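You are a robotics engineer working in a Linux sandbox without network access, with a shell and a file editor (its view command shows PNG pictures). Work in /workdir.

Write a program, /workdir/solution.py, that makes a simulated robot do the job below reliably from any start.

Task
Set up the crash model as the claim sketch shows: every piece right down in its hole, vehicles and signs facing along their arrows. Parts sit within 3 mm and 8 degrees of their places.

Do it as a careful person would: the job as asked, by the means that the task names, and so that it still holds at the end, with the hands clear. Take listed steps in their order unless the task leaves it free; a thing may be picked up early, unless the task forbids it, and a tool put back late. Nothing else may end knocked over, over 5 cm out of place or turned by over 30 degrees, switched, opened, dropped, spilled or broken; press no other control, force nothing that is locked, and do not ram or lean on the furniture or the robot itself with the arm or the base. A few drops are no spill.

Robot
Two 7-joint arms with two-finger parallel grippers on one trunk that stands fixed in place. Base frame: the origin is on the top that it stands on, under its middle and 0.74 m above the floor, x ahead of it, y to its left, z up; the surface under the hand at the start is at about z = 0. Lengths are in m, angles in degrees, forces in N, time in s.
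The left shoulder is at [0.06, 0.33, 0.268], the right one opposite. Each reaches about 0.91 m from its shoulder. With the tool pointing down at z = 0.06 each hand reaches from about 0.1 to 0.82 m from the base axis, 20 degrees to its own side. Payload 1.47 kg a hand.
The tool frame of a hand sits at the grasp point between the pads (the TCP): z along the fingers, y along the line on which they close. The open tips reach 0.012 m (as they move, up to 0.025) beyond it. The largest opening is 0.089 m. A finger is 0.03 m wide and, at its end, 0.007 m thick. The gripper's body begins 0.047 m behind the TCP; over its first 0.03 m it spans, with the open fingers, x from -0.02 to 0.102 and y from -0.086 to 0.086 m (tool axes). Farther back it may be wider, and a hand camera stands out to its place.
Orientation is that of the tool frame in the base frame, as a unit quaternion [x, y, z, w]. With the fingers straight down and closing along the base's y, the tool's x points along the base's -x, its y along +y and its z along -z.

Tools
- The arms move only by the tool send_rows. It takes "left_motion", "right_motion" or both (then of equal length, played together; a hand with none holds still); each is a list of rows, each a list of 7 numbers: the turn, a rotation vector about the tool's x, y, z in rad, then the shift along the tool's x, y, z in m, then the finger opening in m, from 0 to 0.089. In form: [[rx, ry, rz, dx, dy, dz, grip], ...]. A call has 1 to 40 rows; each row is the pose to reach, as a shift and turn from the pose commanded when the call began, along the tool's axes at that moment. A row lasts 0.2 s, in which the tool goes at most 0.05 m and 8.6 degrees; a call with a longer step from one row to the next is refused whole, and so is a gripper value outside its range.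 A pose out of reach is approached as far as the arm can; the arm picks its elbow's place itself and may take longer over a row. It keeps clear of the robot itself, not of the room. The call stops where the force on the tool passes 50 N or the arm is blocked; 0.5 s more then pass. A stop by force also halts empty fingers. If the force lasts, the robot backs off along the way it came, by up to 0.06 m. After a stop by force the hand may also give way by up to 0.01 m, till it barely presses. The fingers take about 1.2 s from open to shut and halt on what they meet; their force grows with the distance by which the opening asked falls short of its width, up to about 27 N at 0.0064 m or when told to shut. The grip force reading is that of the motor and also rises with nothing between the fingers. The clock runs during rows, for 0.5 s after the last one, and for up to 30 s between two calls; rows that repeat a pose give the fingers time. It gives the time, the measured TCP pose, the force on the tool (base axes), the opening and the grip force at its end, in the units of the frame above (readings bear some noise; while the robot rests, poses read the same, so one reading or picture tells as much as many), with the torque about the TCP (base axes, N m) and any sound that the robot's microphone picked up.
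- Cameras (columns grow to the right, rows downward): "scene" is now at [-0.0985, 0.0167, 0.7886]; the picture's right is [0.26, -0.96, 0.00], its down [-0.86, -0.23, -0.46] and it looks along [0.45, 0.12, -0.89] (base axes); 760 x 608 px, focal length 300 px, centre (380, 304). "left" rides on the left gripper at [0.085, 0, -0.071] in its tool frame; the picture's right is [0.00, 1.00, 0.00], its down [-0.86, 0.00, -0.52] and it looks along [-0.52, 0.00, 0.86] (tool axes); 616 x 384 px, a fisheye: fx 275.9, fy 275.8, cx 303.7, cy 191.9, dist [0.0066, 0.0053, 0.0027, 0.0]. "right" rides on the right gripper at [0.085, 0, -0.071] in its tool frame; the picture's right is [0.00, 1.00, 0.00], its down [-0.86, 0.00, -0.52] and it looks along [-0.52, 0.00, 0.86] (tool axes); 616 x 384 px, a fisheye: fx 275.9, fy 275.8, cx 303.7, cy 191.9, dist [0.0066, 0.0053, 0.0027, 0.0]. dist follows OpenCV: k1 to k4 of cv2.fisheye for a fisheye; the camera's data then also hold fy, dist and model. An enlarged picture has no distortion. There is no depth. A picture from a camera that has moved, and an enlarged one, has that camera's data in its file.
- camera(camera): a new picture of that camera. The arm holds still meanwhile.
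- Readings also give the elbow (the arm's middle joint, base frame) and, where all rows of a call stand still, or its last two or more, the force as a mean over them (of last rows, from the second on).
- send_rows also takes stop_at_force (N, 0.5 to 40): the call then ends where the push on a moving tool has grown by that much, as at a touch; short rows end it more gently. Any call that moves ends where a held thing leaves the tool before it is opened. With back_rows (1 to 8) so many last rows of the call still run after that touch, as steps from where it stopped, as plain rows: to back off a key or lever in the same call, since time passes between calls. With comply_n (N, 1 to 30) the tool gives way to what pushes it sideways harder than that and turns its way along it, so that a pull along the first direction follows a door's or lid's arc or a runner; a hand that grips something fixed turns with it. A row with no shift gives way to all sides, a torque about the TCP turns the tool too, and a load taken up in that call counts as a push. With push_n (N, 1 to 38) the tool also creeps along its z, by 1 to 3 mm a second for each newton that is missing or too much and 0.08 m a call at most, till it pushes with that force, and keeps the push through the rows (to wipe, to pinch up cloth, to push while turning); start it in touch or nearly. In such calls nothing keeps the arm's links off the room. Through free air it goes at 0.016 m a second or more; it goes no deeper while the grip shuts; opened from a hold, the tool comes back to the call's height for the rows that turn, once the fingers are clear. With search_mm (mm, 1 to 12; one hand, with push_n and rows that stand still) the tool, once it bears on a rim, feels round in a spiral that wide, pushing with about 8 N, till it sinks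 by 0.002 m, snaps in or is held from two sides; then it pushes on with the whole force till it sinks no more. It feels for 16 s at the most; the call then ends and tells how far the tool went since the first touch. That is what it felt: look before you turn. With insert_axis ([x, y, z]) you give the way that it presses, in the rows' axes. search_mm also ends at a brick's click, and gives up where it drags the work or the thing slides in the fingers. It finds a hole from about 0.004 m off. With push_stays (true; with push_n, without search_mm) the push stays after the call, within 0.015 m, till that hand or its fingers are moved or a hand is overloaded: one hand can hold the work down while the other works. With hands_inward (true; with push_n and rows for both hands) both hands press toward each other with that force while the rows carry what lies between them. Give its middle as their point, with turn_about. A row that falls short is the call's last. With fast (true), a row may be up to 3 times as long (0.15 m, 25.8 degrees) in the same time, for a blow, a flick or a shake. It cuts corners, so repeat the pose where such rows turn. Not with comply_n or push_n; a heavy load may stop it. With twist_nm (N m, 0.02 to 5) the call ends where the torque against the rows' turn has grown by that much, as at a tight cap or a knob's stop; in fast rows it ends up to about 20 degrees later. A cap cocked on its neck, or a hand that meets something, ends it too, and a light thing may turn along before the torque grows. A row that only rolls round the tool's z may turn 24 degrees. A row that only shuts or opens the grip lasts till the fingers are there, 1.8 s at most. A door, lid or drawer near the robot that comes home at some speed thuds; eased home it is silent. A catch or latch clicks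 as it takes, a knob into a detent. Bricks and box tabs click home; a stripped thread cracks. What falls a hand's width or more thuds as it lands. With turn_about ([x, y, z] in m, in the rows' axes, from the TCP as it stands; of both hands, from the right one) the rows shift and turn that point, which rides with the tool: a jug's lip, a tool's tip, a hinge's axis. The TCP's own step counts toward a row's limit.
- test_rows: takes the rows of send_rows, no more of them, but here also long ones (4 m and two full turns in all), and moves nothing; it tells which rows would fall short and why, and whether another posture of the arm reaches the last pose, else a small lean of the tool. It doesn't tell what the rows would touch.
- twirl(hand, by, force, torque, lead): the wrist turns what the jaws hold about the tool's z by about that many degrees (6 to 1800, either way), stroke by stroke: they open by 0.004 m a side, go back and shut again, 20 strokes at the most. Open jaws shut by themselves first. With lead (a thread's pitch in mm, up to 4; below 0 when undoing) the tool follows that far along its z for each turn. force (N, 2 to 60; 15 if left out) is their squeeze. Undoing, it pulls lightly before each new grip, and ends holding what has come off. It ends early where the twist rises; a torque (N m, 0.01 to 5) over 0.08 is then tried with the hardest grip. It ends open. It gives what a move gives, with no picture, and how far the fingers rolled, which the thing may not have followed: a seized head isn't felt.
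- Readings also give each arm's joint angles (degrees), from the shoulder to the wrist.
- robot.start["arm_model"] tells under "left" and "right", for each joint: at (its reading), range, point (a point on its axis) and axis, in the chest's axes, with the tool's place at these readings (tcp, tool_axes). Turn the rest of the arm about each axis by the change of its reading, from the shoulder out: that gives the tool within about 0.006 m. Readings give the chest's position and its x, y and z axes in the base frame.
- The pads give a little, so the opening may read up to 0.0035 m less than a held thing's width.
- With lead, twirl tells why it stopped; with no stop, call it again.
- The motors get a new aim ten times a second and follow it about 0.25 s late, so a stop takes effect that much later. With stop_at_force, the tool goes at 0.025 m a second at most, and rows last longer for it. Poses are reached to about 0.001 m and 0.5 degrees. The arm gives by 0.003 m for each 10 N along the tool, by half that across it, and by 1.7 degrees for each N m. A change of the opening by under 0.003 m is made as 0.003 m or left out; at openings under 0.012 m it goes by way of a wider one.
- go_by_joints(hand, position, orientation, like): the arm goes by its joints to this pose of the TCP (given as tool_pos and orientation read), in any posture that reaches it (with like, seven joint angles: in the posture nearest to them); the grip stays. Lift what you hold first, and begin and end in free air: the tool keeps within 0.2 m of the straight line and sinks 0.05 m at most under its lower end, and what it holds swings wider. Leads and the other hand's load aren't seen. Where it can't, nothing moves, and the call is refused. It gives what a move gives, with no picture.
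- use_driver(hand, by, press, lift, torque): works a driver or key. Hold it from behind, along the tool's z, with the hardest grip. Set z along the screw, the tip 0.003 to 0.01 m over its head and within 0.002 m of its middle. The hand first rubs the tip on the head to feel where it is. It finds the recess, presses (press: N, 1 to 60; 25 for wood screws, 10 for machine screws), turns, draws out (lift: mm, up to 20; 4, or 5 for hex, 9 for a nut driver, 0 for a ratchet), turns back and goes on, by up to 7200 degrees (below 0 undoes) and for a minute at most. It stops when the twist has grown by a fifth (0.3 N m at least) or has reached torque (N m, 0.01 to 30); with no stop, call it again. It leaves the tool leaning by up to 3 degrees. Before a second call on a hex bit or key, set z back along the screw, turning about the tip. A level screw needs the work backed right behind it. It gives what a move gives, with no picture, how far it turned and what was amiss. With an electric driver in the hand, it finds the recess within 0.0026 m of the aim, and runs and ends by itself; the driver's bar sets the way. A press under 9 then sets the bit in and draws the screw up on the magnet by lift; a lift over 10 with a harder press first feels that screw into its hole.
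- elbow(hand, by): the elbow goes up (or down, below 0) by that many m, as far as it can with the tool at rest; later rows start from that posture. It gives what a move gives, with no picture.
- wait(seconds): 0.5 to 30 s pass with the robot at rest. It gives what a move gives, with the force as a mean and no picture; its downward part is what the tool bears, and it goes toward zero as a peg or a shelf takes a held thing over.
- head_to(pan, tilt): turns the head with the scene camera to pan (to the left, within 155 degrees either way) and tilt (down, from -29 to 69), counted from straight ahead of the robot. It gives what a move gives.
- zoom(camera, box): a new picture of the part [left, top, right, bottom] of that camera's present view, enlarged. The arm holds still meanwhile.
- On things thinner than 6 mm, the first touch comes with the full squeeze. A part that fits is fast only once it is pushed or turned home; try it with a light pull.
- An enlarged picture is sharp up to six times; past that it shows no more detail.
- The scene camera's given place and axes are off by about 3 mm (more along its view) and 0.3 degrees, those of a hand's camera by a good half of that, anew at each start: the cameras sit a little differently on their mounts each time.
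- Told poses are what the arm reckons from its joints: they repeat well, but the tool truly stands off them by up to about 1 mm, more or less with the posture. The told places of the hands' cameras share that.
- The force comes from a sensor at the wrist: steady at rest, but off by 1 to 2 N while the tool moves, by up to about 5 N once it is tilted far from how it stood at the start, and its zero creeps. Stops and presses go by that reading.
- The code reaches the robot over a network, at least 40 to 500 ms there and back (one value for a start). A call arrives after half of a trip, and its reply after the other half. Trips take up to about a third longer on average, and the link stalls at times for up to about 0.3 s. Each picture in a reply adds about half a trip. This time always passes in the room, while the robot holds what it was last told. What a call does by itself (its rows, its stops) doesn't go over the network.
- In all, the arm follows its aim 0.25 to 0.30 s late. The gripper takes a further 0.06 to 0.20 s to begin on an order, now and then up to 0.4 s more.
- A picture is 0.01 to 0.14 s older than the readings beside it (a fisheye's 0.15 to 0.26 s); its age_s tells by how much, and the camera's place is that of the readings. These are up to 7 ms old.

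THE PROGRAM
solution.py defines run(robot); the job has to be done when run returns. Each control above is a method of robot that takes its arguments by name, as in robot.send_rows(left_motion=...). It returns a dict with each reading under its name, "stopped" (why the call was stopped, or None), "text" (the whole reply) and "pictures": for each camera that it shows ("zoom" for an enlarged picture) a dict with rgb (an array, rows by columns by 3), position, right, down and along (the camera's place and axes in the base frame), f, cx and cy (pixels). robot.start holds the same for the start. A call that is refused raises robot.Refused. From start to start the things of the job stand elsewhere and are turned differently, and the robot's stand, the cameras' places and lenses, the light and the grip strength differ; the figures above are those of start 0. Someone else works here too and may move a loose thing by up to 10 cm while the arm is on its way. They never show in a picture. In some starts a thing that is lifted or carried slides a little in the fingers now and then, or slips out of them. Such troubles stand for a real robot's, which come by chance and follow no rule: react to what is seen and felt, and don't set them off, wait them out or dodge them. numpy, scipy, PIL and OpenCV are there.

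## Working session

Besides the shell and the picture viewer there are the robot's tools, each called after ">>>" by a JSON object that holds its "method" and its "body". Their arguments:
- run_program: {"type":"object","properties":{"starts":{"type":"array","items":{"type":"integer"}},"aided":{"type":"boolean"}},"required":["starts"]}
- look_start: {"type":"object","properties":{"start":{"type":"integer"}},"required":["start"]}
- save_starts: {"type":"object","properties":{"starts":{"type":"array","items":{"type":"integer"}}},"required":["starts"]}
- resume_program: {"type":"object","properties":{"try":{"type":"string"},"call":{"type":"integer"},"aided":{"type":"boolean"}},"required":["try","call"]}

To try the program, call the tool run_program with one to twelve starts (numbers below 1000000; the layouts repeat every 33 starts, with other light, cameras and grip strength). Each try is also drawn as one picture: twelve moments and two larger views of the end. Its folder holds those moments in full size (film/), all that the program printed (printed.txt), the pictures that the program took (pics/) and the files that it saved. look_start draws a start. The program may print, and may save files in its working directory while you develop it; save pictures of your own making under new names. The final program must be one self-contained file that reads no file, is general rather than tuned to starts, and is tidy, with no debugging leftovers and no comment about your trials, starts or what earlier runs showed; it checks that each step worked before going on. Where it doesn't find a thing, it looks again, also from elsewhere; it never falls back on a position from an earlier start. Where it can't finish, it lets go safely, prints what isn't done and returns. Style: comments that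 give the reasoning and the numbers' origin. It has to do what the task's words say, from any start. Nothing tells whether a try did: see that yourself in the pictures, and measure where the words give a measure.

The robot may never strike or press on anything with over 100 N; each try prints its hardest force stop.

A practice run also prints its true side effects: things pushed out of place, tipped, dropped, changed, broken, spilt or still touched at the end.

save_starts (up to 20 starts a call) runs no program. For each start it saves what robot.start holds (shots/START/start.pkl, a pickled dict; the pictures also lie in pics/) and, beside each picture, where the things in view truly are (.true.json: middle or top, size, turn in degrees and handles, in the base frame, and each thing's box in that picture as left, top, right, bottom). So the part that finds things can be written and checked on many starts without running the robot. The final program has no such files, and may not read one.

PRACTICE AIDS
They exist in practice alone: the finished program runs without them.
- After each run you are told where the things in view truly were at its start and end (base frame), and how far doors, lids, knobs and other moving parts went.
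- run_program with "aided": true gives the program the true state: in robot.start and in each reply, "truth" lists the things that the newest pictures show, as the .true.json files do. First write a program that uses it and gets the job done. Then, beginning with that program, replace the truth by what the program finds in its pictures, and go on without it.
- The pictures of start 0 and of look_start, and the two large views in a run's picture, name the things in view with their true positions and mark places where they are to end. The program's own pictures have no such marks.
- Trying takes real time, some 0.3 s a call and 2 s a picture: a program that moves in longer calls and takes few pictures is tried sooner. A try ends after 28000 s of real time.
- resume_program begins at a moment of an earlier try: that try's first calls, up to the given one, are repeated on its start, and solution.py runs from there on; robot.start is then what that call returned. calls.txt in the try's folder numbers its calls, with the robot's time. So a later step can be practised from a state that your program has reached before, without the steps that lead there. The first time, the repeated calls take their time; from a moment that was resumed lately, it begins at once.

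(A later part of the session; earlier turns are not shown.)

```bash
cd /workdir; cat src/i_survey.py
```

```text
# ---------------------------------------------------------------- taking stock

# Large pieces are looked for first: once found, they can't be taken for smaller ones.
SEARCH_ORDER = [(*VEHICLES, "tree"), (*SIGNS, "marker", "barrel", "lamp"), ("hydrant",)]
SURE = 0.5     # least trust in a sighting


def alike(a, b):
    """Whether two pieces or sightings agree in kind and, to about 35 degrees, in stance and heading."""
    return a.kind == b.kind and (norm(a.T[:3, 2] - b.T[:3, 2]) if is_round(a.kind) else angle_between(a.T, b.T)) < 0.6


class Survey:
    """Finds the things on the desk and keeps track of them."""

    def __init__(self, rig):
        self.rig, self.world = rig, rig.world
        self.mirages = []       # (kind, place) where a close look showed no such piece

    def take_stock(self):
        world = self.world
        for arm in self.rig.arms.values():        # straight up first: nothing is known of the desk yet
            arm.line(shifted(arm.aim, np.array([-0.05, 0, 0.12])))
        self.park()
        self.find_furnishings([world.board, world.sketch, world.leaflet])
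        if world.board.T is None or world.sketch.T is None:
            raise Setback("the board or the sketch is not to be seen")
        seen, world.middle = world.board.T, world.board.T[1, 3]
        for arm in self.rig.arms.values():
            with suppress(NoWay):        # piece and hole are measured in one picture, so most of the error cancels
                self.calibrate(arm)
            arm.park()
        error = (world.board.T - seen)[:3, 3]        # the head's camera is off by what a hand's finds the board moved
        if norm(error) < 0.02:
            self.rig.scene_error = error
            for thing in world.known([world.board]):
                thing.T = flat_pose(thing, *(thing.T[:3, 3] + error)[:2], yaw_of(thing.T))
        self.find_furnishings(world.holders)
        pairs = [[world.board], [world.sketch, world.leaflet], world.holders]        # one of them may have been moved
        world.middle = np.median([np.mean([thing.T[1, 3] for thing in pair]) for pair in pairs
                                  if all(thing.T is not None for thing in pair)])
        self.read_sketch()
        self.complete()

    def park(self):
        for arm in self.rig.arms.values():
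            arm.park()

    def wide_views(self):
        """Ever other views of the desk: as a whole, then from above its sides, which the shoulders hide in part."""
        middle = np.array([0.3, self.world.middle, 0])
        yield self.rig.look("scene", middle, 480)
        for pan in (25, -25, 0):
            self.rig.turn_head(pan)
            yield self.rig.look("scene", middle + Y * pan * 0.01, 480)
        for distance, side in product((0.42, 0.5), np.array([1, -1]) * np.copysign(0.32, self.world.middle)):
            arm = self.send_a_camera(middle + Y * side, distance)
            if arm:
                yield self.rig.look(arm.hand, middle + Y * side, 380)

    def find_furnishings(self, missing):
        """Finds the board, stands or holders, wherever they are. A doubtful fit stands till a view gives a better."""
        shares = dict.fromkeys(missing, 0.5)
        for view in self.wide_views():
            for thing in missing:
                T, share = find_flat(self.rig.expect(view, thing), thing, self.world.ground(thing))
                log(thing.kind, None if T is None else (T[:3, 3] / MM, "yaw %.1f share %.2f" % (yaw_of(T) / DEG, share)))  #dbg
                if share > shares[thing]:
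                    shares[thing] = share
                    self.world.shift(thing, T)
                    if thing is self.world.board:
                        self.balance(view)
            missing = [thing for thing in missing if shares[thing] < 0.7]
            if not missing:
                break
        self.park()

    def check_furnishings(self):
        """Clears the view and finds again whichever of the board, holders and stands is moved or missing."""
        self.park()
        world, view = self.world, next(self.wide_views())
        moved = [thing for thing in (world.leaflet, *world.holders) if thing.T is None]
        for thing in world.known(world.pieces):
            _, share = fit_flat(self.rig.expect(view, thing), thing, thing.T, (5, 3, 2), 4 * MM)
            log("  still there?", thing.kind, "%.2f" % share)  #dbg
            if share < 0.35:
                moved.append(thing)
        if moved:
            self.find_furnishings(moved)

    def balance(self, view):
        """Takes the colour cast out of a view, and of that camera's later ones."""
        gain = colour_cast(self.rig.expect(view, self.world.board), self.world.board.T)
        if gain is not None:
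            self.rig.gains[view.name] = self.rig.gains[view.name] * gain
            view.tint(gain)

    def calibrate(self, arm):
        """Measures how a hand's camera sits on its mount.

        Where the pads show gives that across the line of sight, the board's known height along it.
        """
        board = self.world.board
        self.go_and_see(arm, board.T[:3, 3], 0.3)
        view = self.rig.expect(self.rig.look(arm.hand, carry(arm.tool, Z * 0.02), 520), board)
        T, board_share = fit_edges(BOARD, board.T, view, stiffness(0.01, 2 * DEG), (16, 8, 4, 3))
        self.balance(view)
        view.expect([])
        fingers, prior = Shape(finger_parts(arm.gap)[:4]), stiffness(3 * MM, 0.05 * DEG)
        starts = shifted(arm.tool, grid((-3, 0, 3), (-6, -3, 0, 3, 6), (-3, 0, 3)) * MM @ view.camera[:3, :3].T)
        fits = [fit_edges(fingers, start, view, prior, (12, 8, 4, 3), arm.tool) for start in starts]
        pads, share = max(fits, key=lambda fit: fit[1])
        if min(share, board_share) > 0.55:
            error, sight = arm.tool[:3, 3] - pads[:3, 3], carry(arm.tool, Z * 0.005) - view.origin
            error += sight * (BOARD_TOP - T[2, 3] - error[2]) / sight[2]
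            arm.camera_error = arm.tool[:3, :3].T @ error
            board.T = flat_pose(board, *(T[:3, 3] + error)[:2], yaw_of(T))
        log("pads", arm.hand, arm.camera_error / MM, "shares %.2f %.2f" % (share, board_share), board.T[:3, 3] / MM)  #dbg

    def read_sketch(self):
        """Reads the sketch with one camera after another, till a reading leaves no doubt or two agree."""
        world, readings = self.world, []
        for camera in ("scene", "right", "left") * 2:
            middle = carry(world.sketch.T @ MAP, np.zeros(3))
            if camera != "scene":
                with suppress(NoWay):
                    self.go_and_see(self.rig.arms[camera], middle, 0.36, (50, 35, 65), towards=-world.sketch.T[:3, 1])
            elif readings:        # it may have been moved
                self.check_furnishings()
                middle, readings = carry(world.sketch.T @ MAP, np.zeros(3)), []
            view = self.rig.expect(self.rig.look(camera, middle, 1200 if camera == "scene" else 450), world.sketch)
            T = fit_edges(SKETCH, world.sketch.T, view, stiffness(0.01, 2 * DEG), (12, 8, 5, 3, 3))[0]
            reading, clear = read_sketch(view, T)
            self.park()
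            if clear or reading in readings:
                world.places = [Place(world.board, HOLE_POSES[hole] @ QUARTER_TURNS[turns], kind)
                                for kind, hole, turns in sorted(reading)]
                return
            readings.append(reading)
        raise Setback("the sketch can't be read")

    def viewpoints(self, arm, point, distance, heights, towards):
        """Tool poses from which the hand's camera has a free sight of a point, the handiest first.

        `heights` are elevations in degrees, in order of preference; `towards` is a preferred side.
        """
        obstacles = self.world.obstacles() + arm.robot_blocks()
        points, room = gripper_balls(round(FULLY_OPEN / MM), False)
        options = []
        for rank, azimuth in product(range(len(heights)), np.arange(0, 360, 30) * DEG):
            elevation = heights[rank] * DEG
            outward = turn(Z * azimuth) @ (np.cos(elevation), 0, np.sin(elevation))
            right = turn(Z * azimuth) @ -Y
            camera = pose(np.column_stack([right, np.cross(right, outward), -outward]), point + distance * outward)
            T = camera @ inverse(CAMERA)
            cost = arm.posture(T, obstacles)[1]
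            if np.isfinite(cost) and clearance(obstacles + KEPT_FREE, carry(T, points), room) > 0.025:
                sight = point + np.arange(0.055, distance, 0.01)[:, None] * outward
                hidden = clearance(obstacles, sight) < 0.012
                cost += 0.5 * rank + 4 * hidden + 0.3 * angle_between(T, arm.tool) - 4 * outward @ towards
                options.append((cost, T))
        return [T for _, T in sorted(options, key=lambda option: option[0])]

    def go_and_see(self, arm, point, distance, heights=(65, 80, 50), towards=np.zeros(3)):
        arm.other.park()
        for T in self.viewpoints(arm, point, distance, heights, towards)[:4]:
            try:
                return arm.travel(T, FULLY_OPEN)
            except NoWay:
                continue
        raise NoWay("no viewpoint can be reached")

    def send_a_camera(self, point, distance, **wishes):
        """Brings the handier arm's camera to see a point; gives that arm, or None."""
        for arm in sorted(self.rig.arms.values(), key=lambda arm: -point[1] * SIDES[arm.hand] - 0.1 * arm.other.parked):
            try:
                self.go_and_see(arm, point, distance, **wishes)
                return arm
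            except NoWay:
                continue
        return None

    def lost(self):
        return [piece for piece in self.world.pieces if piece.T is None]

    def spot(self, views, any_way=False, sure=SURE):
        """Looks for the lost pieces in some views."""
        ground = self.world.ground()
        for kinds in SEARCH_ORDER:
            found = [sighting for kind in kinds if any(piece.kind == kind for piece in self.lost()) for view in views
                     for sighting in sightings(self.rig.expect(view), kind, ground, self.world.on_desk, any_way)]
            found = [sighting for sighting in found if sighting.trust > sure + self.mistrust(sighting)]
            for sighting in sorted(found, key=lambda sighting: -sighting.merit):
                piece = next((piece for piece in self.lost() if piece.kind == sighting.kind), None)
                if piece:
                    self.rig.expect(sighting.view)        # what has been found since may explain it
                    sighting.weigh()
                    if sighting.trust > sure and all(norm(other.centre - sighting.centre) > 0.018
                                                     for other in self.world.known() if other in self.world.pieces):
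                        piece.T, piece.measured, piece.place = sighting.T, False, None
                        log("  found", piece.kind, sighting.view.name, "%.2f" % sighting.trust, (piece.centre / MM).round(), "up %.2f" % piece.T[2, 2])  #dbg

    def mistrust(self, sighting):
        """Where a close look has shown no such piece, a sighting has to be surer, above all one from the head."""
        reach, weight = (0.04, 0.3) if sighting.view.name == "scene" else (0.02, 0.1)
        return weight * sum(norm(place - sighting.centre) < reach
                            for kind, place in self.mirages if kind == sighting.kind)

    def search(self):
        """Searches the desk till no piece is lost: from the head, then by hand where the head can't see.

        A second round looks at everything by hand, also for pieces that lean on something.
        """
        desk = grid(np.arange(-0.04, 0.62, 0.02), self.world.middle + np.arange(-0.6, 0.61, 0.02), (0.025,))
        desk = desk[self.world.on_desk(desk)]
        self.check_furnishings()
        views = [self.rig.look("scene", np.array([x, self.world.middle + y, 0]), 1600)
                 for x, y in product((0.07, 0.25, 0.47), (-0.45, -0.15, 0.15, 0.45))]
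        self.spot(views)
        self.spot(views)        # with most things explained, the faint ones stand out
        for thorough in (False, True):
            unseen = desk if thorough else self.beyond(desk, views)
            while self.lost() and len(unseen):
                crowd = norm(unseen[:, None] - unseen) < 0.11
                near = crowd[np.argmax(crowd.sum(1))]
                point = unseen[near].mean(0)
                unseen = unseen[~near]
                arm = self.send_a_camera(point, 0.38)
                if arm:
                    view = self.rig.look(arm.hand, point, 720)
                    self.spot([view], thorough, SURE - 0.1 * thorough)
                    unseen = self.beyond(unseen, [view])
            if not thorough:
                self.spot(views, True)

    def beyond(self, points, views):
        """Those points round which no view would show a whole piece."""
        for view in views:
            around = points[:, None] + 0.025 * np.array([X, -X, Y, -Y]) + 0.03 * Z
            points = points[~self.rig.expect(view).shows(*view.project(around)).all(1)]
        return points

    def examine(self, piece, view, reach=0.045):
        """Measures a piece in a close view, against the poses and kinds that it could be taken for.

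        Tells whether it is there, within `reach` of where it was thought to be.
        """
        ground, centre = self.world.ground(), piece.centre
        self.rig.expect(view, piece)
        kinds = SIGNS if piece.kind in SIGNS and not piece.measured else [piece.kind]
        found = [rival for kind in kinds for rival in with_rivals(Sighting(view, kind, ground, piece.T), ground)]
        if not piece.measured or found[0].trust < 0.75:
            for kind in kinds:
                found += with_rivals(Sighting(view, kind, ground, drawn_to_colours(view, kind, piece.T)), ground)
                found += sightings(view, kind, ground, lambda points: norm((points - centre)[:, :2]) < reach, True, 2)
        # Neither a near tie nor a view of a sign's edge is a reason to doubt what was seen before.
        as_before = [other for other in found
                     if piece.measured and alike(other, piece) and norm(other.centre - centre) < 0.01]
        if any(other.trust > 0.7 for other in as_before):
            found = [other for other in found if other.plain or other in as_before]
        best = max(found, key=lambda sighting: sighting.merit * (1.2 if sighting in as_before else 1))
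        log("  examined", piece.kind, "as", best.kind, "%.2f" % best.trust, (best.centre / MM).round(1), "moved %.1f" % (norm(best.centre - centre) / MM), "up %.2f gap %.1f" % (best.T[2, 2], best.gap / MM), "plain" if best.plain else "")  #dbg
        if best.kind != piece.kind or best.trust < SURE:
            return False
        rivals = [other.merit for other in found if not alike(other, best)]
        log("    rival %.2f" % (max(rivals, default=0) / best.merit))  #dbg
        piece.T = self.trued(best)
        piece.measured = best in as_before or (best.plain and max(rivals, default=0) < 0.8 * best.merit)
        for place in self.world.free_places(piece.kind):
            off = inverse(place.T) @ piece.T
            aligned = off[2, 2] > 0.98 and (is_round(piece.kind) or off[0, 0] > 0.98)
            if piece.measured and aligned and norm(off[:3, 3]) < 5 * MM:
                self.accept(piece, place, view)
        return True

    def trued(self, sighting):
        """A piece that seems nearly upright, or a sign nearly at rest, is so exactly.

        A round one in a hole is turned as the hole is.
        """
        T, view, shape, ground = sighting.T, sighting.view, SHAPES[sighting.kind], self.world.ground()
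        up = max(postures(sighting.kind, False)[:, 2], key=T[2, :3].dot) if sighting.kind in SIGNS else Z
        if up @ T[2, :3] < np.cos(8 * DEG):
            return T
        R, doubt = turn(np.cross(T[:3, :3] @ up, Z)) @ T[:3, :3], 5 * DEG
        if is_round(sighting.kind) and ground.seated(T):
            slab = self.world.slab_under(T[:3, 3])
            hole = min(slab.T @ holes_of(slab), key=lambda hole: norm((hole - T)[:3, 3]))
            R, doubt = turn(Z * yaw_of(hole)), 0.2 * DEG
        exact, share = fit_edges(shape, pose(R, T[:3, 3]), view, stiffness(4 * MM, (0.2 * DEG, 0.2 * DEG, doubt)),
                                 view.reaches(T[:3, 3], 1.5, 1, 0.7), gap_below=ground.gap_below(shape))
        log("    trued %.2f -> %.2f" % (sighting.share, share), (exact - T)[:3, 3] / MM)  #dbg
        return exact if share > sighting.share - 0.12 else T

    def sits_in(self, piece, place, view):
        """Whether a piece shows right down in a place, and not back to front.

        The peg ties it to the hole, so how far it shows from there gives its height. The limits are
        the task's 3 mm and 8 degrees, less what the measure may be off by.
        """
        self.rig.expect(view, piece)
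        prior, reaches = stiffness((0.3 * MM, 0.3 * MM, 4 * MM), 2 * DEG), view.reaches(place.T[:3, 3], 3, 2, 1.2, 0.6)
        T, share = fit_edges(piece.shape, place.T, view, prior, reaches)
        off = inverse(place.T) @ T
        log("  sits?", piece.kind, view.name, "share %.2f" % share, off[:3, 3] / MM, turn_of(off[:3, :3]) / DEG)  #dbg
        if piece.kind in VEHICLES:
            _, backwards = fit_edges(piece.shape, place.T @ HALF_TURN, view, prior, reaches)
            if backwards > share + 0.05:
                return False
        if piece.kind in SIGNS and printed_side(view, T) < 0:
            return False
        off_turn = np.arccos(min(off[2, 2], 1)) if is_round(piece.kind) else angle_between(T, place.T)
        return share > 0.55 and norm(off[:2, 3]) < 2 * MM and abs(off[2, 3]) < 2.5 * MM and off_turn < 6 * DEG

    def accept(self, piece, place, view):
        """Counts a piece as being in a place if a view shows it there; tells whether it does."""
        if not self.sits_in(piece, place, view):
            return False
        piece.T, piece.measured, piece.place = place.T, True, place.drawn if place.kind else None
        return True

    def review(self):
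        """Checks from the head that all that has been placed is still there. What is in doubt gets a close look."""
        self.check_furnishings()
        board, unchecked = self.world.board, [piece for piece in self.world.pieces if piece.place]
        for corner in grid((-0.08, 0.08), (-0.06, 0.06), (0.03,)):
            view = self.rig.look("scene", carry(board.T, corner), 1800)
            if self.refit(board, view, 4 * MM):
                unchecked = [piece for piece in unchecked
                             if not (self.shows_well(piece, view) and self.sits_in(piece, piece.place, view))]
        for piece in unchecked:
            piece.measured, piece.place = False, None
        self.complete()

    def shows_well(self, piece, view):
        """Whether a view shows most of a piece and, of a sign, which side is its face."""
        shows = self.rig.expect(view, piece).shows(*view.project(carry(piece.T, piece.shape.corners)), 8)
        return shows.mean() > 0.7 and (piece.kind not in SIGNS or printed_side(view, piece.T) > 0)

    def close_up(self, arm, piece, margin=0.03):
        """A picture of a piece with a margin round it, as far as the camera can enlarge (sixfold)."""
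        self.rig.rest()
        distance = norm(piece.centre - carry(arm.tool, CAMERA[:3, 3]))
        return self.rig.look(arm.hand, piece.centre, min(1600, 308 * distance / (piece.shape.radius + margin)))

    def in_sight(self, arm, piece):
        """Whether a hand's camera, where it is, has a good view of a piece."""
        camera = arm.tool @ CAMERA
        sight = piece.centre - camera[:3, 3]
        way = camera[:3, 3] + sight * np.linspace(0, 1, 40)[:, None]
        fingers = gripper_shape(round(arm.gap / MM), False)
        rays = (carry(piece.T, piece.shape.corners) - camera[:3, 3]) @ arm.tool[:3, :3]
        return (norm(sight) < 0.36 and unit(sight) @ camera[:3, 2] > np.cos(30 * DEG)
                and clearance(self.world.obstacles([piece]) + TRUNK_BLOCKS, way[:-4]) > 0.01
                and not np.isfinite(fingers.cast(CAMERA[:3, 3], rays)[0]).any())

    def confirm(self, piece, attempt):
        """Looks closely at a piece, each attempt from another side, and at what else is in doubt there."""
        side = np.zeros(3) if attempt == 0 else turn(Z * attempt * 110 * DEG) @ X
        if piece.kind in SIGNS and piece.T[2, 2] > 0.7:        # a sign that stands is best seen from before or behind
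            side += 0.7 * piece.T[:3, 0] * np.sign(piece.T[0, 0] * -1)
        arm = self.send_a_camera(piece.centre, 0.25, heights=(55, 70, 45), towards=side)
        if arm is None:
            return self.give_up_on(piece)
        for other in self.world.pieces:
            if other.T is not None and not other.measured and (other is piece or self.in_sight(arm, other)):
                view = self.close_up(arm, other)
                self.refit_slabs(view)
                if not self.examine(other, view) and other is piece:
                    self.give_up_on(piece)
                    self.spot([view], True)

    def give_up_on(self, piece):
        """The piece isn't where it was thought to be. Only a surer sighting there will count from now on."""
        self.mirages.append((piece.kind, piece.centre))
        piece.lose()

    def refit(self, slab, view, doubt):
        """Corrects the board or a holder by what shows of it in a view; tells whether that fits."""
        T, share = fit_flat(self.rig.expect(view, slab), slab, slab.T, (24, 12, 6, 4, 3), doubt)
        log("    refit", slab.kind, "share %.2f" % share, (T - slab.T)[:3, 3] / MM, turn_of(T[:3, :3] @ slab.T[:3, :3].T) / DEG)  #dbg
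        if share > 0.55:
            slab.T = T
            for piece in self.world.pieces:
                if piece.place:
                    piece.T = piece.place.T
        return share > 0.55

    def refit_slabs(self, view):
        for slab in self.world.slabs():
            if len(self.rig.expect(view, slab).outline(slab.shape, slab.T, 100)[0]) > 25:
                self.refit(slab, view, 4 * MM)

    def complete(self):
        """Searches and looks till every piece is known for sure, or three rounds are spent."""
        for attempt in range(3):
            if self.lost():
                self.search()
            for piece in sorted(self.world.pieces, key=lambda piece: 0 if piece.T is None else -piece.centre[1]):
                if piece.T is not None and not piece.measured:
                    self.confirm(piece, attempt)
```

```bash
cd /workdir; cat src/j_job.py src/z_run.py
```

```text
# ---------------------------------------------------------------- doing the job

TROUBLES = Setback, ValueError      # numpy raises the latter where a picture leaves nothing to fit or to choose from
MOST_TRIES = 12     # moves and failures, for each piece in a round
MOST_FAILURES = 25  # for all pieces in a round
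PUSH = 8            # N: enough to slide a peg down its chamfer, too little to move a piece in the fingers
GIVE = 0.4 * MM     # how far the tool yields to each N: 0.3 mm by the robot's description, and a little in its motors
# Where to try a peg that misses its hole: along the camera's sight, which is least sure, and across.
# The chamfer finds the hole from 1.5 mm off.
OFFSETS = np.array([(0, 0), (2, 0), (-2, 0), (4, 0), (-4, 0), (0, 2), (0, -2)]) * MM


class Job:
    def __init__(self, robot):
        self.world = World()
        self.rig = Rig(robot, self.world)
        self.survey, self.planner = Survey(self.rig), Planner(self.rig)

    def work(self):
        self.survey.take_stock()
        for _ in range(3):
            while sum(piece.failures for piece in self.world.pieces) < MOST_FAILURES and self.move_next():
                pass
            log("REVIEW t=%.0f" % self.rig.state["time_s"])  #dbg
            with suppress(*TROUBLES):
                self.survey.review()
            if all(piece.place for piece in self.world.pieces):
                return
            for arm in self.rig.arms.values():        # from the parking pose, and with more room, they may be reached
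                arm.ruled_out, arm.stuck = [], False
            for piece in self.world.pieces:
                piece.moves, piece.failures = 0, 0

    def options(self):
        """Pieces, each with a way to plan its move, in the order of preference.

        The leaflet's steps are taken in order. Where a step's pieces are hemmed in or keep failing, their
        neighbours are set aside or they are hauled out; only if that doesn't help does a later step come first.
        """
        waiting = [piece for piece in self.world.pieces
                   if piece.T is not None and not piece.place and piece.moves + piece.failures < MOST_TRIES]
        for step in STEPS:
            due = [piece for piece in waiting if piece.kind in step]
            yield from ((piece, self.planner.home) for piece in due if piece.failures < 3)
            if due:
                spots = np.array([piece.centre for piece in due]
                                 + [place.T[:3, 3] for piece in due for place in self.world.free_places(piece.kind)])
                distances = {piece: norm(piece.centre - spots).min() for piece in waiting if piece not in due}
                set_aside = partial(self.planner.away, spots=spots)
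                yield from ((piece, set_aside) for piece in sorted(distances, key=distances.get)
                            if distances[piece] < ELBOW_ROOM and piece.moves + piece.failures < 2)
                yield from ((piece, self.planner.home) for piece in due if 3 <= piece.failures < 7)
                yield from ((piece, self.planner.haul) for piece in due if self.planner.is_hemmed_in(piece))
        yield from ((piece, partial(self.planner.home, anyhow=True)) for piece in waiting)

    def move_next(self):
        """Makes the first move that can be planned; tells whether there was one."""
        for piece, choose in self.options():
            try:
                plan = choose(piece)
                if plan is None:
                    log("no plan for", piece.kind)  #dbg
                    continue
                log("MOVE", describe(plan), "t=%.0f" % self.rig.state["time_s"])  #dbg
                plan = self.approach(plan, choose)
                if plan:
                    self.pick(plan)
                    self.put(plan.arm, choose)
            except TROUBLES as setback:
                print("Setback:", setback)
                log("SETBACK", repr(setback), "" if isinstance(setback, Setback) else __import__("traceback").format_exc())  #dbg
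                piece.failures += 1
                self.free_hands()
                with suppress(*TROUBLES):
                    if piece.failures % 2 == 0:        # something may have been moved into the way
                        self.survey.check_furnishings()
                    self.survey.complete()
            return True
        return False

    def free_hands(self):
        """Lays down what a hand still holds: on a free spot if it can, else straight below."""
        for arm in self.rig.arms.values():
            if arm.load:
                with suppress(*TROUBLES):
                    self.put(arm, self.planner.down)
            if arm.load:
                piece = arm.load
                arm.line(shifted(arm.aim, -Z * piece.centre[2]), step=0.01, stop_at_force=3)
                self.let_go(arm)
                piece.lose()

    def approach(self, plan, choose):
        """Looks at the piece from just before the grip, till the plan holds for what is seen there.

        Gives that plan, or None if the piece turns out to be in its place.
        """
        piece = plan.piece
        for attempt in range(8):
            arm, tool = plan.arm, piece.T @ plan.grip
            arm.other.park()
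            try:
                arm.travel(backed(tool, STANDOFF), plan.width + 2 * TO_TAKE, then=[tool, shifted(tool, Z * 0.045)])
            except NoWay:
                log("  no way")  #dbg
                if attempt > 1:        # it may be the arm's present place that is at fault
                    arm.park()
                arm = None
            else:
                view = self.survey.close_up(arm, piece)
                self.survey.refit_slabs(view)
                if not self.survey.examine(piece, view):
                    self.survey.give_up_on(piece)
                    raise Setback(f"the {piece.kind} is not where it was")
                compare(self.rig, piece)  #dbg
                if piece.place:
                    return None
                if not piece.measured and piece.failures < 2:
                    raise Setback(f"the {piece.kind} has to be seen from another side")
                if attempt > 1 and are_near(tool, piece.T @ plan.grip, 0.12):        # looks may favour plans by turns
                    return plan
            plan = choose(piece)
            if plan is None:
                break
            log("  replan", describe(plan))  #dbg
            if plan.arm is arm and are_near(arm.aim, backed(piece.T @ plan.grip, STANDOFF)):
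                return plan
        raise Setback(f"there is no grip on the {piece.kind}")

    def pick(self, plan):
        arm, piece = plan.arm, plan.piece
        tool, opening = piece.T @ plan.grip, plan.width + 2 * TO_TAKE
        seated = self.world.ground().seated(piece.T)
        arm.line(backed(tool, STANDOFF - 0.015), opening)
        arrived = arm.line(tool, stop_at_force=6) or norm((arm.tool - tool)[:3, 3]) < 2.5 * MM
        if arrived:
            arm.fingers(0)
        log("  gripped", arrived, "gap %.1f of %.1f" % (arm.gap / MM, plan.width / MM), "off", (arm.tool - tool)[:3, 3] / MM)  #dbg
        if not arrived or arm.gap < 2 * MM or (abs(arm.gap - plan.width) > 3.5 * MM and not plan.rough):
            arm.fingers(opening)
            arm.line(backed(tool, STANDOFF), step=0.02)
            raise Setback(f"the {piece.kind} didn't come between the pads")
        piece.moves, piece.measured = piece.moves + 1, piece.measured and not plan.rough
        # The pads centre the piece between them; along them it stays where it was.
        arm.hold(piece, shifted(inverse(plan.grip), (inverse(arm.tool) @ tool)[:3, 3] * (1, 0, 1)))
        if not arm.line(shifted(arm.aim, Z * 0.015), stop_at_force=12):
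            self.ease_out(arm)
        arm.line(shifted(arm.aim, Z * 0.03), step=0.02)
        arm.check_load()
        view = self.survey.close_up(arm, piece, 0.015)
        # It rested on known ground a moment ago, so its height in the fingers is what is known best.
        self.measure_load(arm, view, (1.2 * MM, 0.4 * MM, 0.5 * MM), roll=8 * DEG)
        if is_round(piece.kind) and not seated:
            arm.hold(piece, inverse(arm.tool) @ turned_to_peg(view, piece.shape, piece.T))

    def ease_out(self, arm):
        """Draws a peg straight up out of a hole, giving way sideways so that the slab isn't dragged."""
        arm.check_load()
        arm.line(shifted(arm.aim, Z * 0.014), step=0.003, comply_n=1)
        arm.aim = arm.tool

    def measure_load(self, arm, view, spread=(0.6 * MM, 0.4 * MM, 2 * MM), roll=DEG):
        """Measures how the piece sits in the fingers; tells whether it has slid much.

        `spread` is the doubt along the pads, across them and in height: by default, that of sliding down.
        `roll` is the doubt about a round piece's own axis.
        """
        piece, before = arm.load, arm.tool @ arm.held
        self.rig.expect(view, piece)
        across = arm.tool[:3, 1]
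        along = unit(np.cross(across, Z))
        axes = np.column_stack([along, across, np.cross(along, across)])
        reaches = view.reaches(piece.centre, 2, 1.2, 0.6, 0.4)

        def fit(T, spread, pitch):
            prior = stiffness(spread, (DEG, pitch, DEG), axes)
            if is_round(piece.kind):        # it can roll between the pads, and tip over the line where they touch
                prior[3:, 3:] = stiffness(1, (pitch, pitch, roll), T[:3, :3])[3:, 3:]
            return fit_edges(piece.shape, T, view, prior, reaches)

        T, share = fit(before, spread, 2 * DEG)
        for poor, sweep in ((0.68, 30), (0.55, 90)):        # the poorer the fit, the farther it may have swung
            if share < poor:
                pitches = np.arange(-sweep, sweep + 1, 6) * DEG
                slides = grid(np.arange(-12, 13, 2) * MM, (0,), np.arange(-20, 9, 2) * MM, (0,), pitches, (0,))
                poses = nudged(T, slides @ np.kron(np.eye(2), axes.T), carry(arm.tool, Z * 8 * MM))
                scores = view.colour_score(piece.shape, poses, round(view.reaches(piece.centre, 0.7)[0]))
                unlikely = norm(slides[:, :3] / (0.01, 1, 0.02)) + np.abs(slides[:, 4]) / (sweep * DEG)
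                scores -= 0.1 * scores.max() * unlikely
                fits = [fit(poses[k], (2 * MM, 0.5 * MM, 3 * MM), 5 * DEG) for k in np.argsort(-scores)[:40:5]]
                best = max(fits, key=lambda fitted: fitted[1])
                log("    searched %d: %.2f -> %.2f" % (sweep, share, best[1]))  #dbg
                if best[1] > max(share + 0.1, poor + 0.07):
                    T, share = best
        arm.hold_is_known = share > 0.45
        log("  in hand: share %.2f moved" % share, (T - before)[:3, 3] @ axes / MM, turn_of(T[:3, :3] @ before[:3, :3].T) @ axes / DEG)  #dbg
        arm.hold(piece, inverse(arm.tool) @ T)
        compare(self.rig, piece)  #dbg
        return norm((T - before)[:3, 3]) > 3 * MM or norm((T - before)[:3, 2]) > 5 * DEG

    def put(self, arm, choose):
        """Carries the held piece to the place that `choose` plans for it, leaves it there and checks that."""
        piece = arm.load
        place = self.carry_over(arm, choose)
        if place.slab:
            self.insert(arm, place)
        else:
            arm.line(shifted(place.T, Z * 0.045) @ inverse(arm.held), step=0.02)
            arm.line(shifted(place.T, Z * 0.008) @ inverse(arm.held), stop_at_force=5)
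            arm.line(shifted(place.T, Z * -0.003) @ inverse(arm.held), step=0.002, stop_at_force=3)
        arm.check_load()
        self.let_go(arm)
        view = self.rig.look(arm.hand, piece.centre, 750)
        self.survey.refit_slabs(view)
        if not (place.slab and self.survey.accept(piece, place, view)) and not self.survey.examine(piece, view):
            self.survey.give_up_on(piece)
            raise Setback(f"the {piece.kind} didn't stay")
        compare(self.rig, piece)  #dbg

    def carry_over(self, arm, choose):
        """Carries the held piece over a place, till the plan holds for what is seen there; gives that place."""
        piece, checked = arm.load, False
        for _ in range(8):
            plan = choose(piece)
            if plan is None:
                break
            log("  put", describe(plan))  #dbg
            place, tool = plan.place, plan.place.T @ plan.grip
            arm.other.park()
            try:
                arm.travel(shifted(tool, Z * HOVER), then=[tool, backed(tool, STANDOFF)])
            except NoWay:
                log("  no way")  #dbg
                continue
            view = self.rig.look(arm.hand, (piece.centre + place.T[:3, 3]) / 2, 450)
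            slid = self.measure_load(arm, view)
            if place.slab and not arm.hold_is_known and piece.failures < 3:
                raise Setback(f"it doesn't show how the {piece.kind} is held")
            if place.slab and not self.survey.refit(place.slab, view, 8 * MM) and not checked:
                self.survey.check_furnishings()        # it has been moved, or glare hides its print
                checked = True
            elif not slid:
                return place
        raise Setback(f"there is no place for the {piece.kind}")

    def insert(self, arm, place):
        """Pushes the peg into its hole, giving way sideways. How deep it goes tells whether it is in."""
        piece, sense = arm.load, 1

        def over(height, offset=0 * Z):
            return shifted(place.T, offset + Z * (PEG_LENGTH + height)) @ inverse(arm.held)

        arm.line(over(0.05), step=0.03)
        for attempt, (along, across) in enumerate(OFFSETS):
            if not arm.line(over(12 * MM), stop_at_force=6):
                break
            arm.check_load()
            view = self.rig.look(arm.hand, piece.T[:3, 3], 650)
            if self.measure_load(arm, view) and not Search(self.rig, piece).best([place]):
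                break        # it has slid so that the gripper would meet something
            if not self.survey.refit(place.slab, view, 3 * MM) and attempt > 2:
                break        # at first, glare on its print is likelier than that it has been moved
            sight = unit((piece.T[:3, 3] - view.origin) * (1, 1, 0))
            arm.line(over(3 * MM, sense * along * sight + across * np.cross(Z, sight)), stop_at_force=5)
            left = self.push(arm, place, PUSH, rock=attempt > 0 and is_round(piece.kind))
            if 4.5 * MM < left < 8.3 * MM:        # the chamfer is in, but the peg binds
                left = self.push(arm, place, 1.25 * PUSH, rock=True)
            if left < -3 * MM:        # deeper than it can go: it has slid in the fingers, in the hole or beside it
                if self.survey.sits_in(piece, place, self.rig.look(arm.hand, place.T[:3, 3], 650)):
                    return
                arm.hold(piece, inverse(arm.tool) @ shifted(piece.T, Z * (PEG_LENGTH - left)))
            elif left < 6 * MM:        # so far in, it can't fall out, and it drops home once it is let go
                return
            if attempt == 0:        # a peg that lands late is nearer to the camera than it seemed, so it fell short
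                sense = 1 if left < PEG_LENGTH else -1
            self.ease_out(arm)
        arm.line(shifted(arm.aim, Z * 0.04), step=0.02)
        raise Setback(f"the {piece.kind} won't go in")

    def push(self, arm, place, force, rock):
        """Pushes straight down, perhaps rocking about the peg, then eases off; gives the depth still to go."""
        piece = arm.load
        twists = np.array([0] * 6 + [2, 4, 6, 8, 4, 0, -2, -4, -6, -8, -4, 0, 0] if rock else [0] * 10) * DEG
        before = piece.T  #dbg
        poses = nudged(arm.aim, twists[:, None] * [0, 0, 0, 0, 0, 1 if is_round(piece.kind) else 0.4], piece.T[:3, 3])
        arm.send(poses, push_n=force, comply_n=1, insert_axis=(-arm.aim[2, :3]).tolist())
        left, pressed = (piece.T - place.T)[2, 3], arm.tool
        log("  pushed: left %.1f" % (left / MM), "drift", (piece.T - before)[:3, 3] / MM, turn_of(piece.T[:3, :3] @ before[:3, :3].T) / DEG, "force", self.rig.state[arm.hand + "_contact_force"])  #dbg
        arm.aim = shifted(pressed, -Z * force * GIVE)
        arm.line(pressed)
        log("    eased", (arm.tool - pressed)[:3, 3] / MM, self.rig.state[arm.hand + "_contact_force"])  #dbg
        arm.check_load()
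        return left

    def let_go(self, arm):
        arm.load = None
        arm.fingers(arm.gap + 2 * TO_LET_GO)
        arm.line(backed(arm.aim, STANDOFF), step=0.02)


def run(robot):
    job = Job(robot)
    try:
        job.work()
    except TROUBLES as setback:
        print("Stopped:", setback)
    with suppress(*TROUBLES):
        job.free_hands()
        job.survey.park()
    undone = [piece.kind for piece in job.world.pieces if not piece.place]
    log("END", undone, job.rig.state["time_s"])  #dbg
    print("Not in place: " + ", ".join(undone) if undone else "The model is set up.")
```

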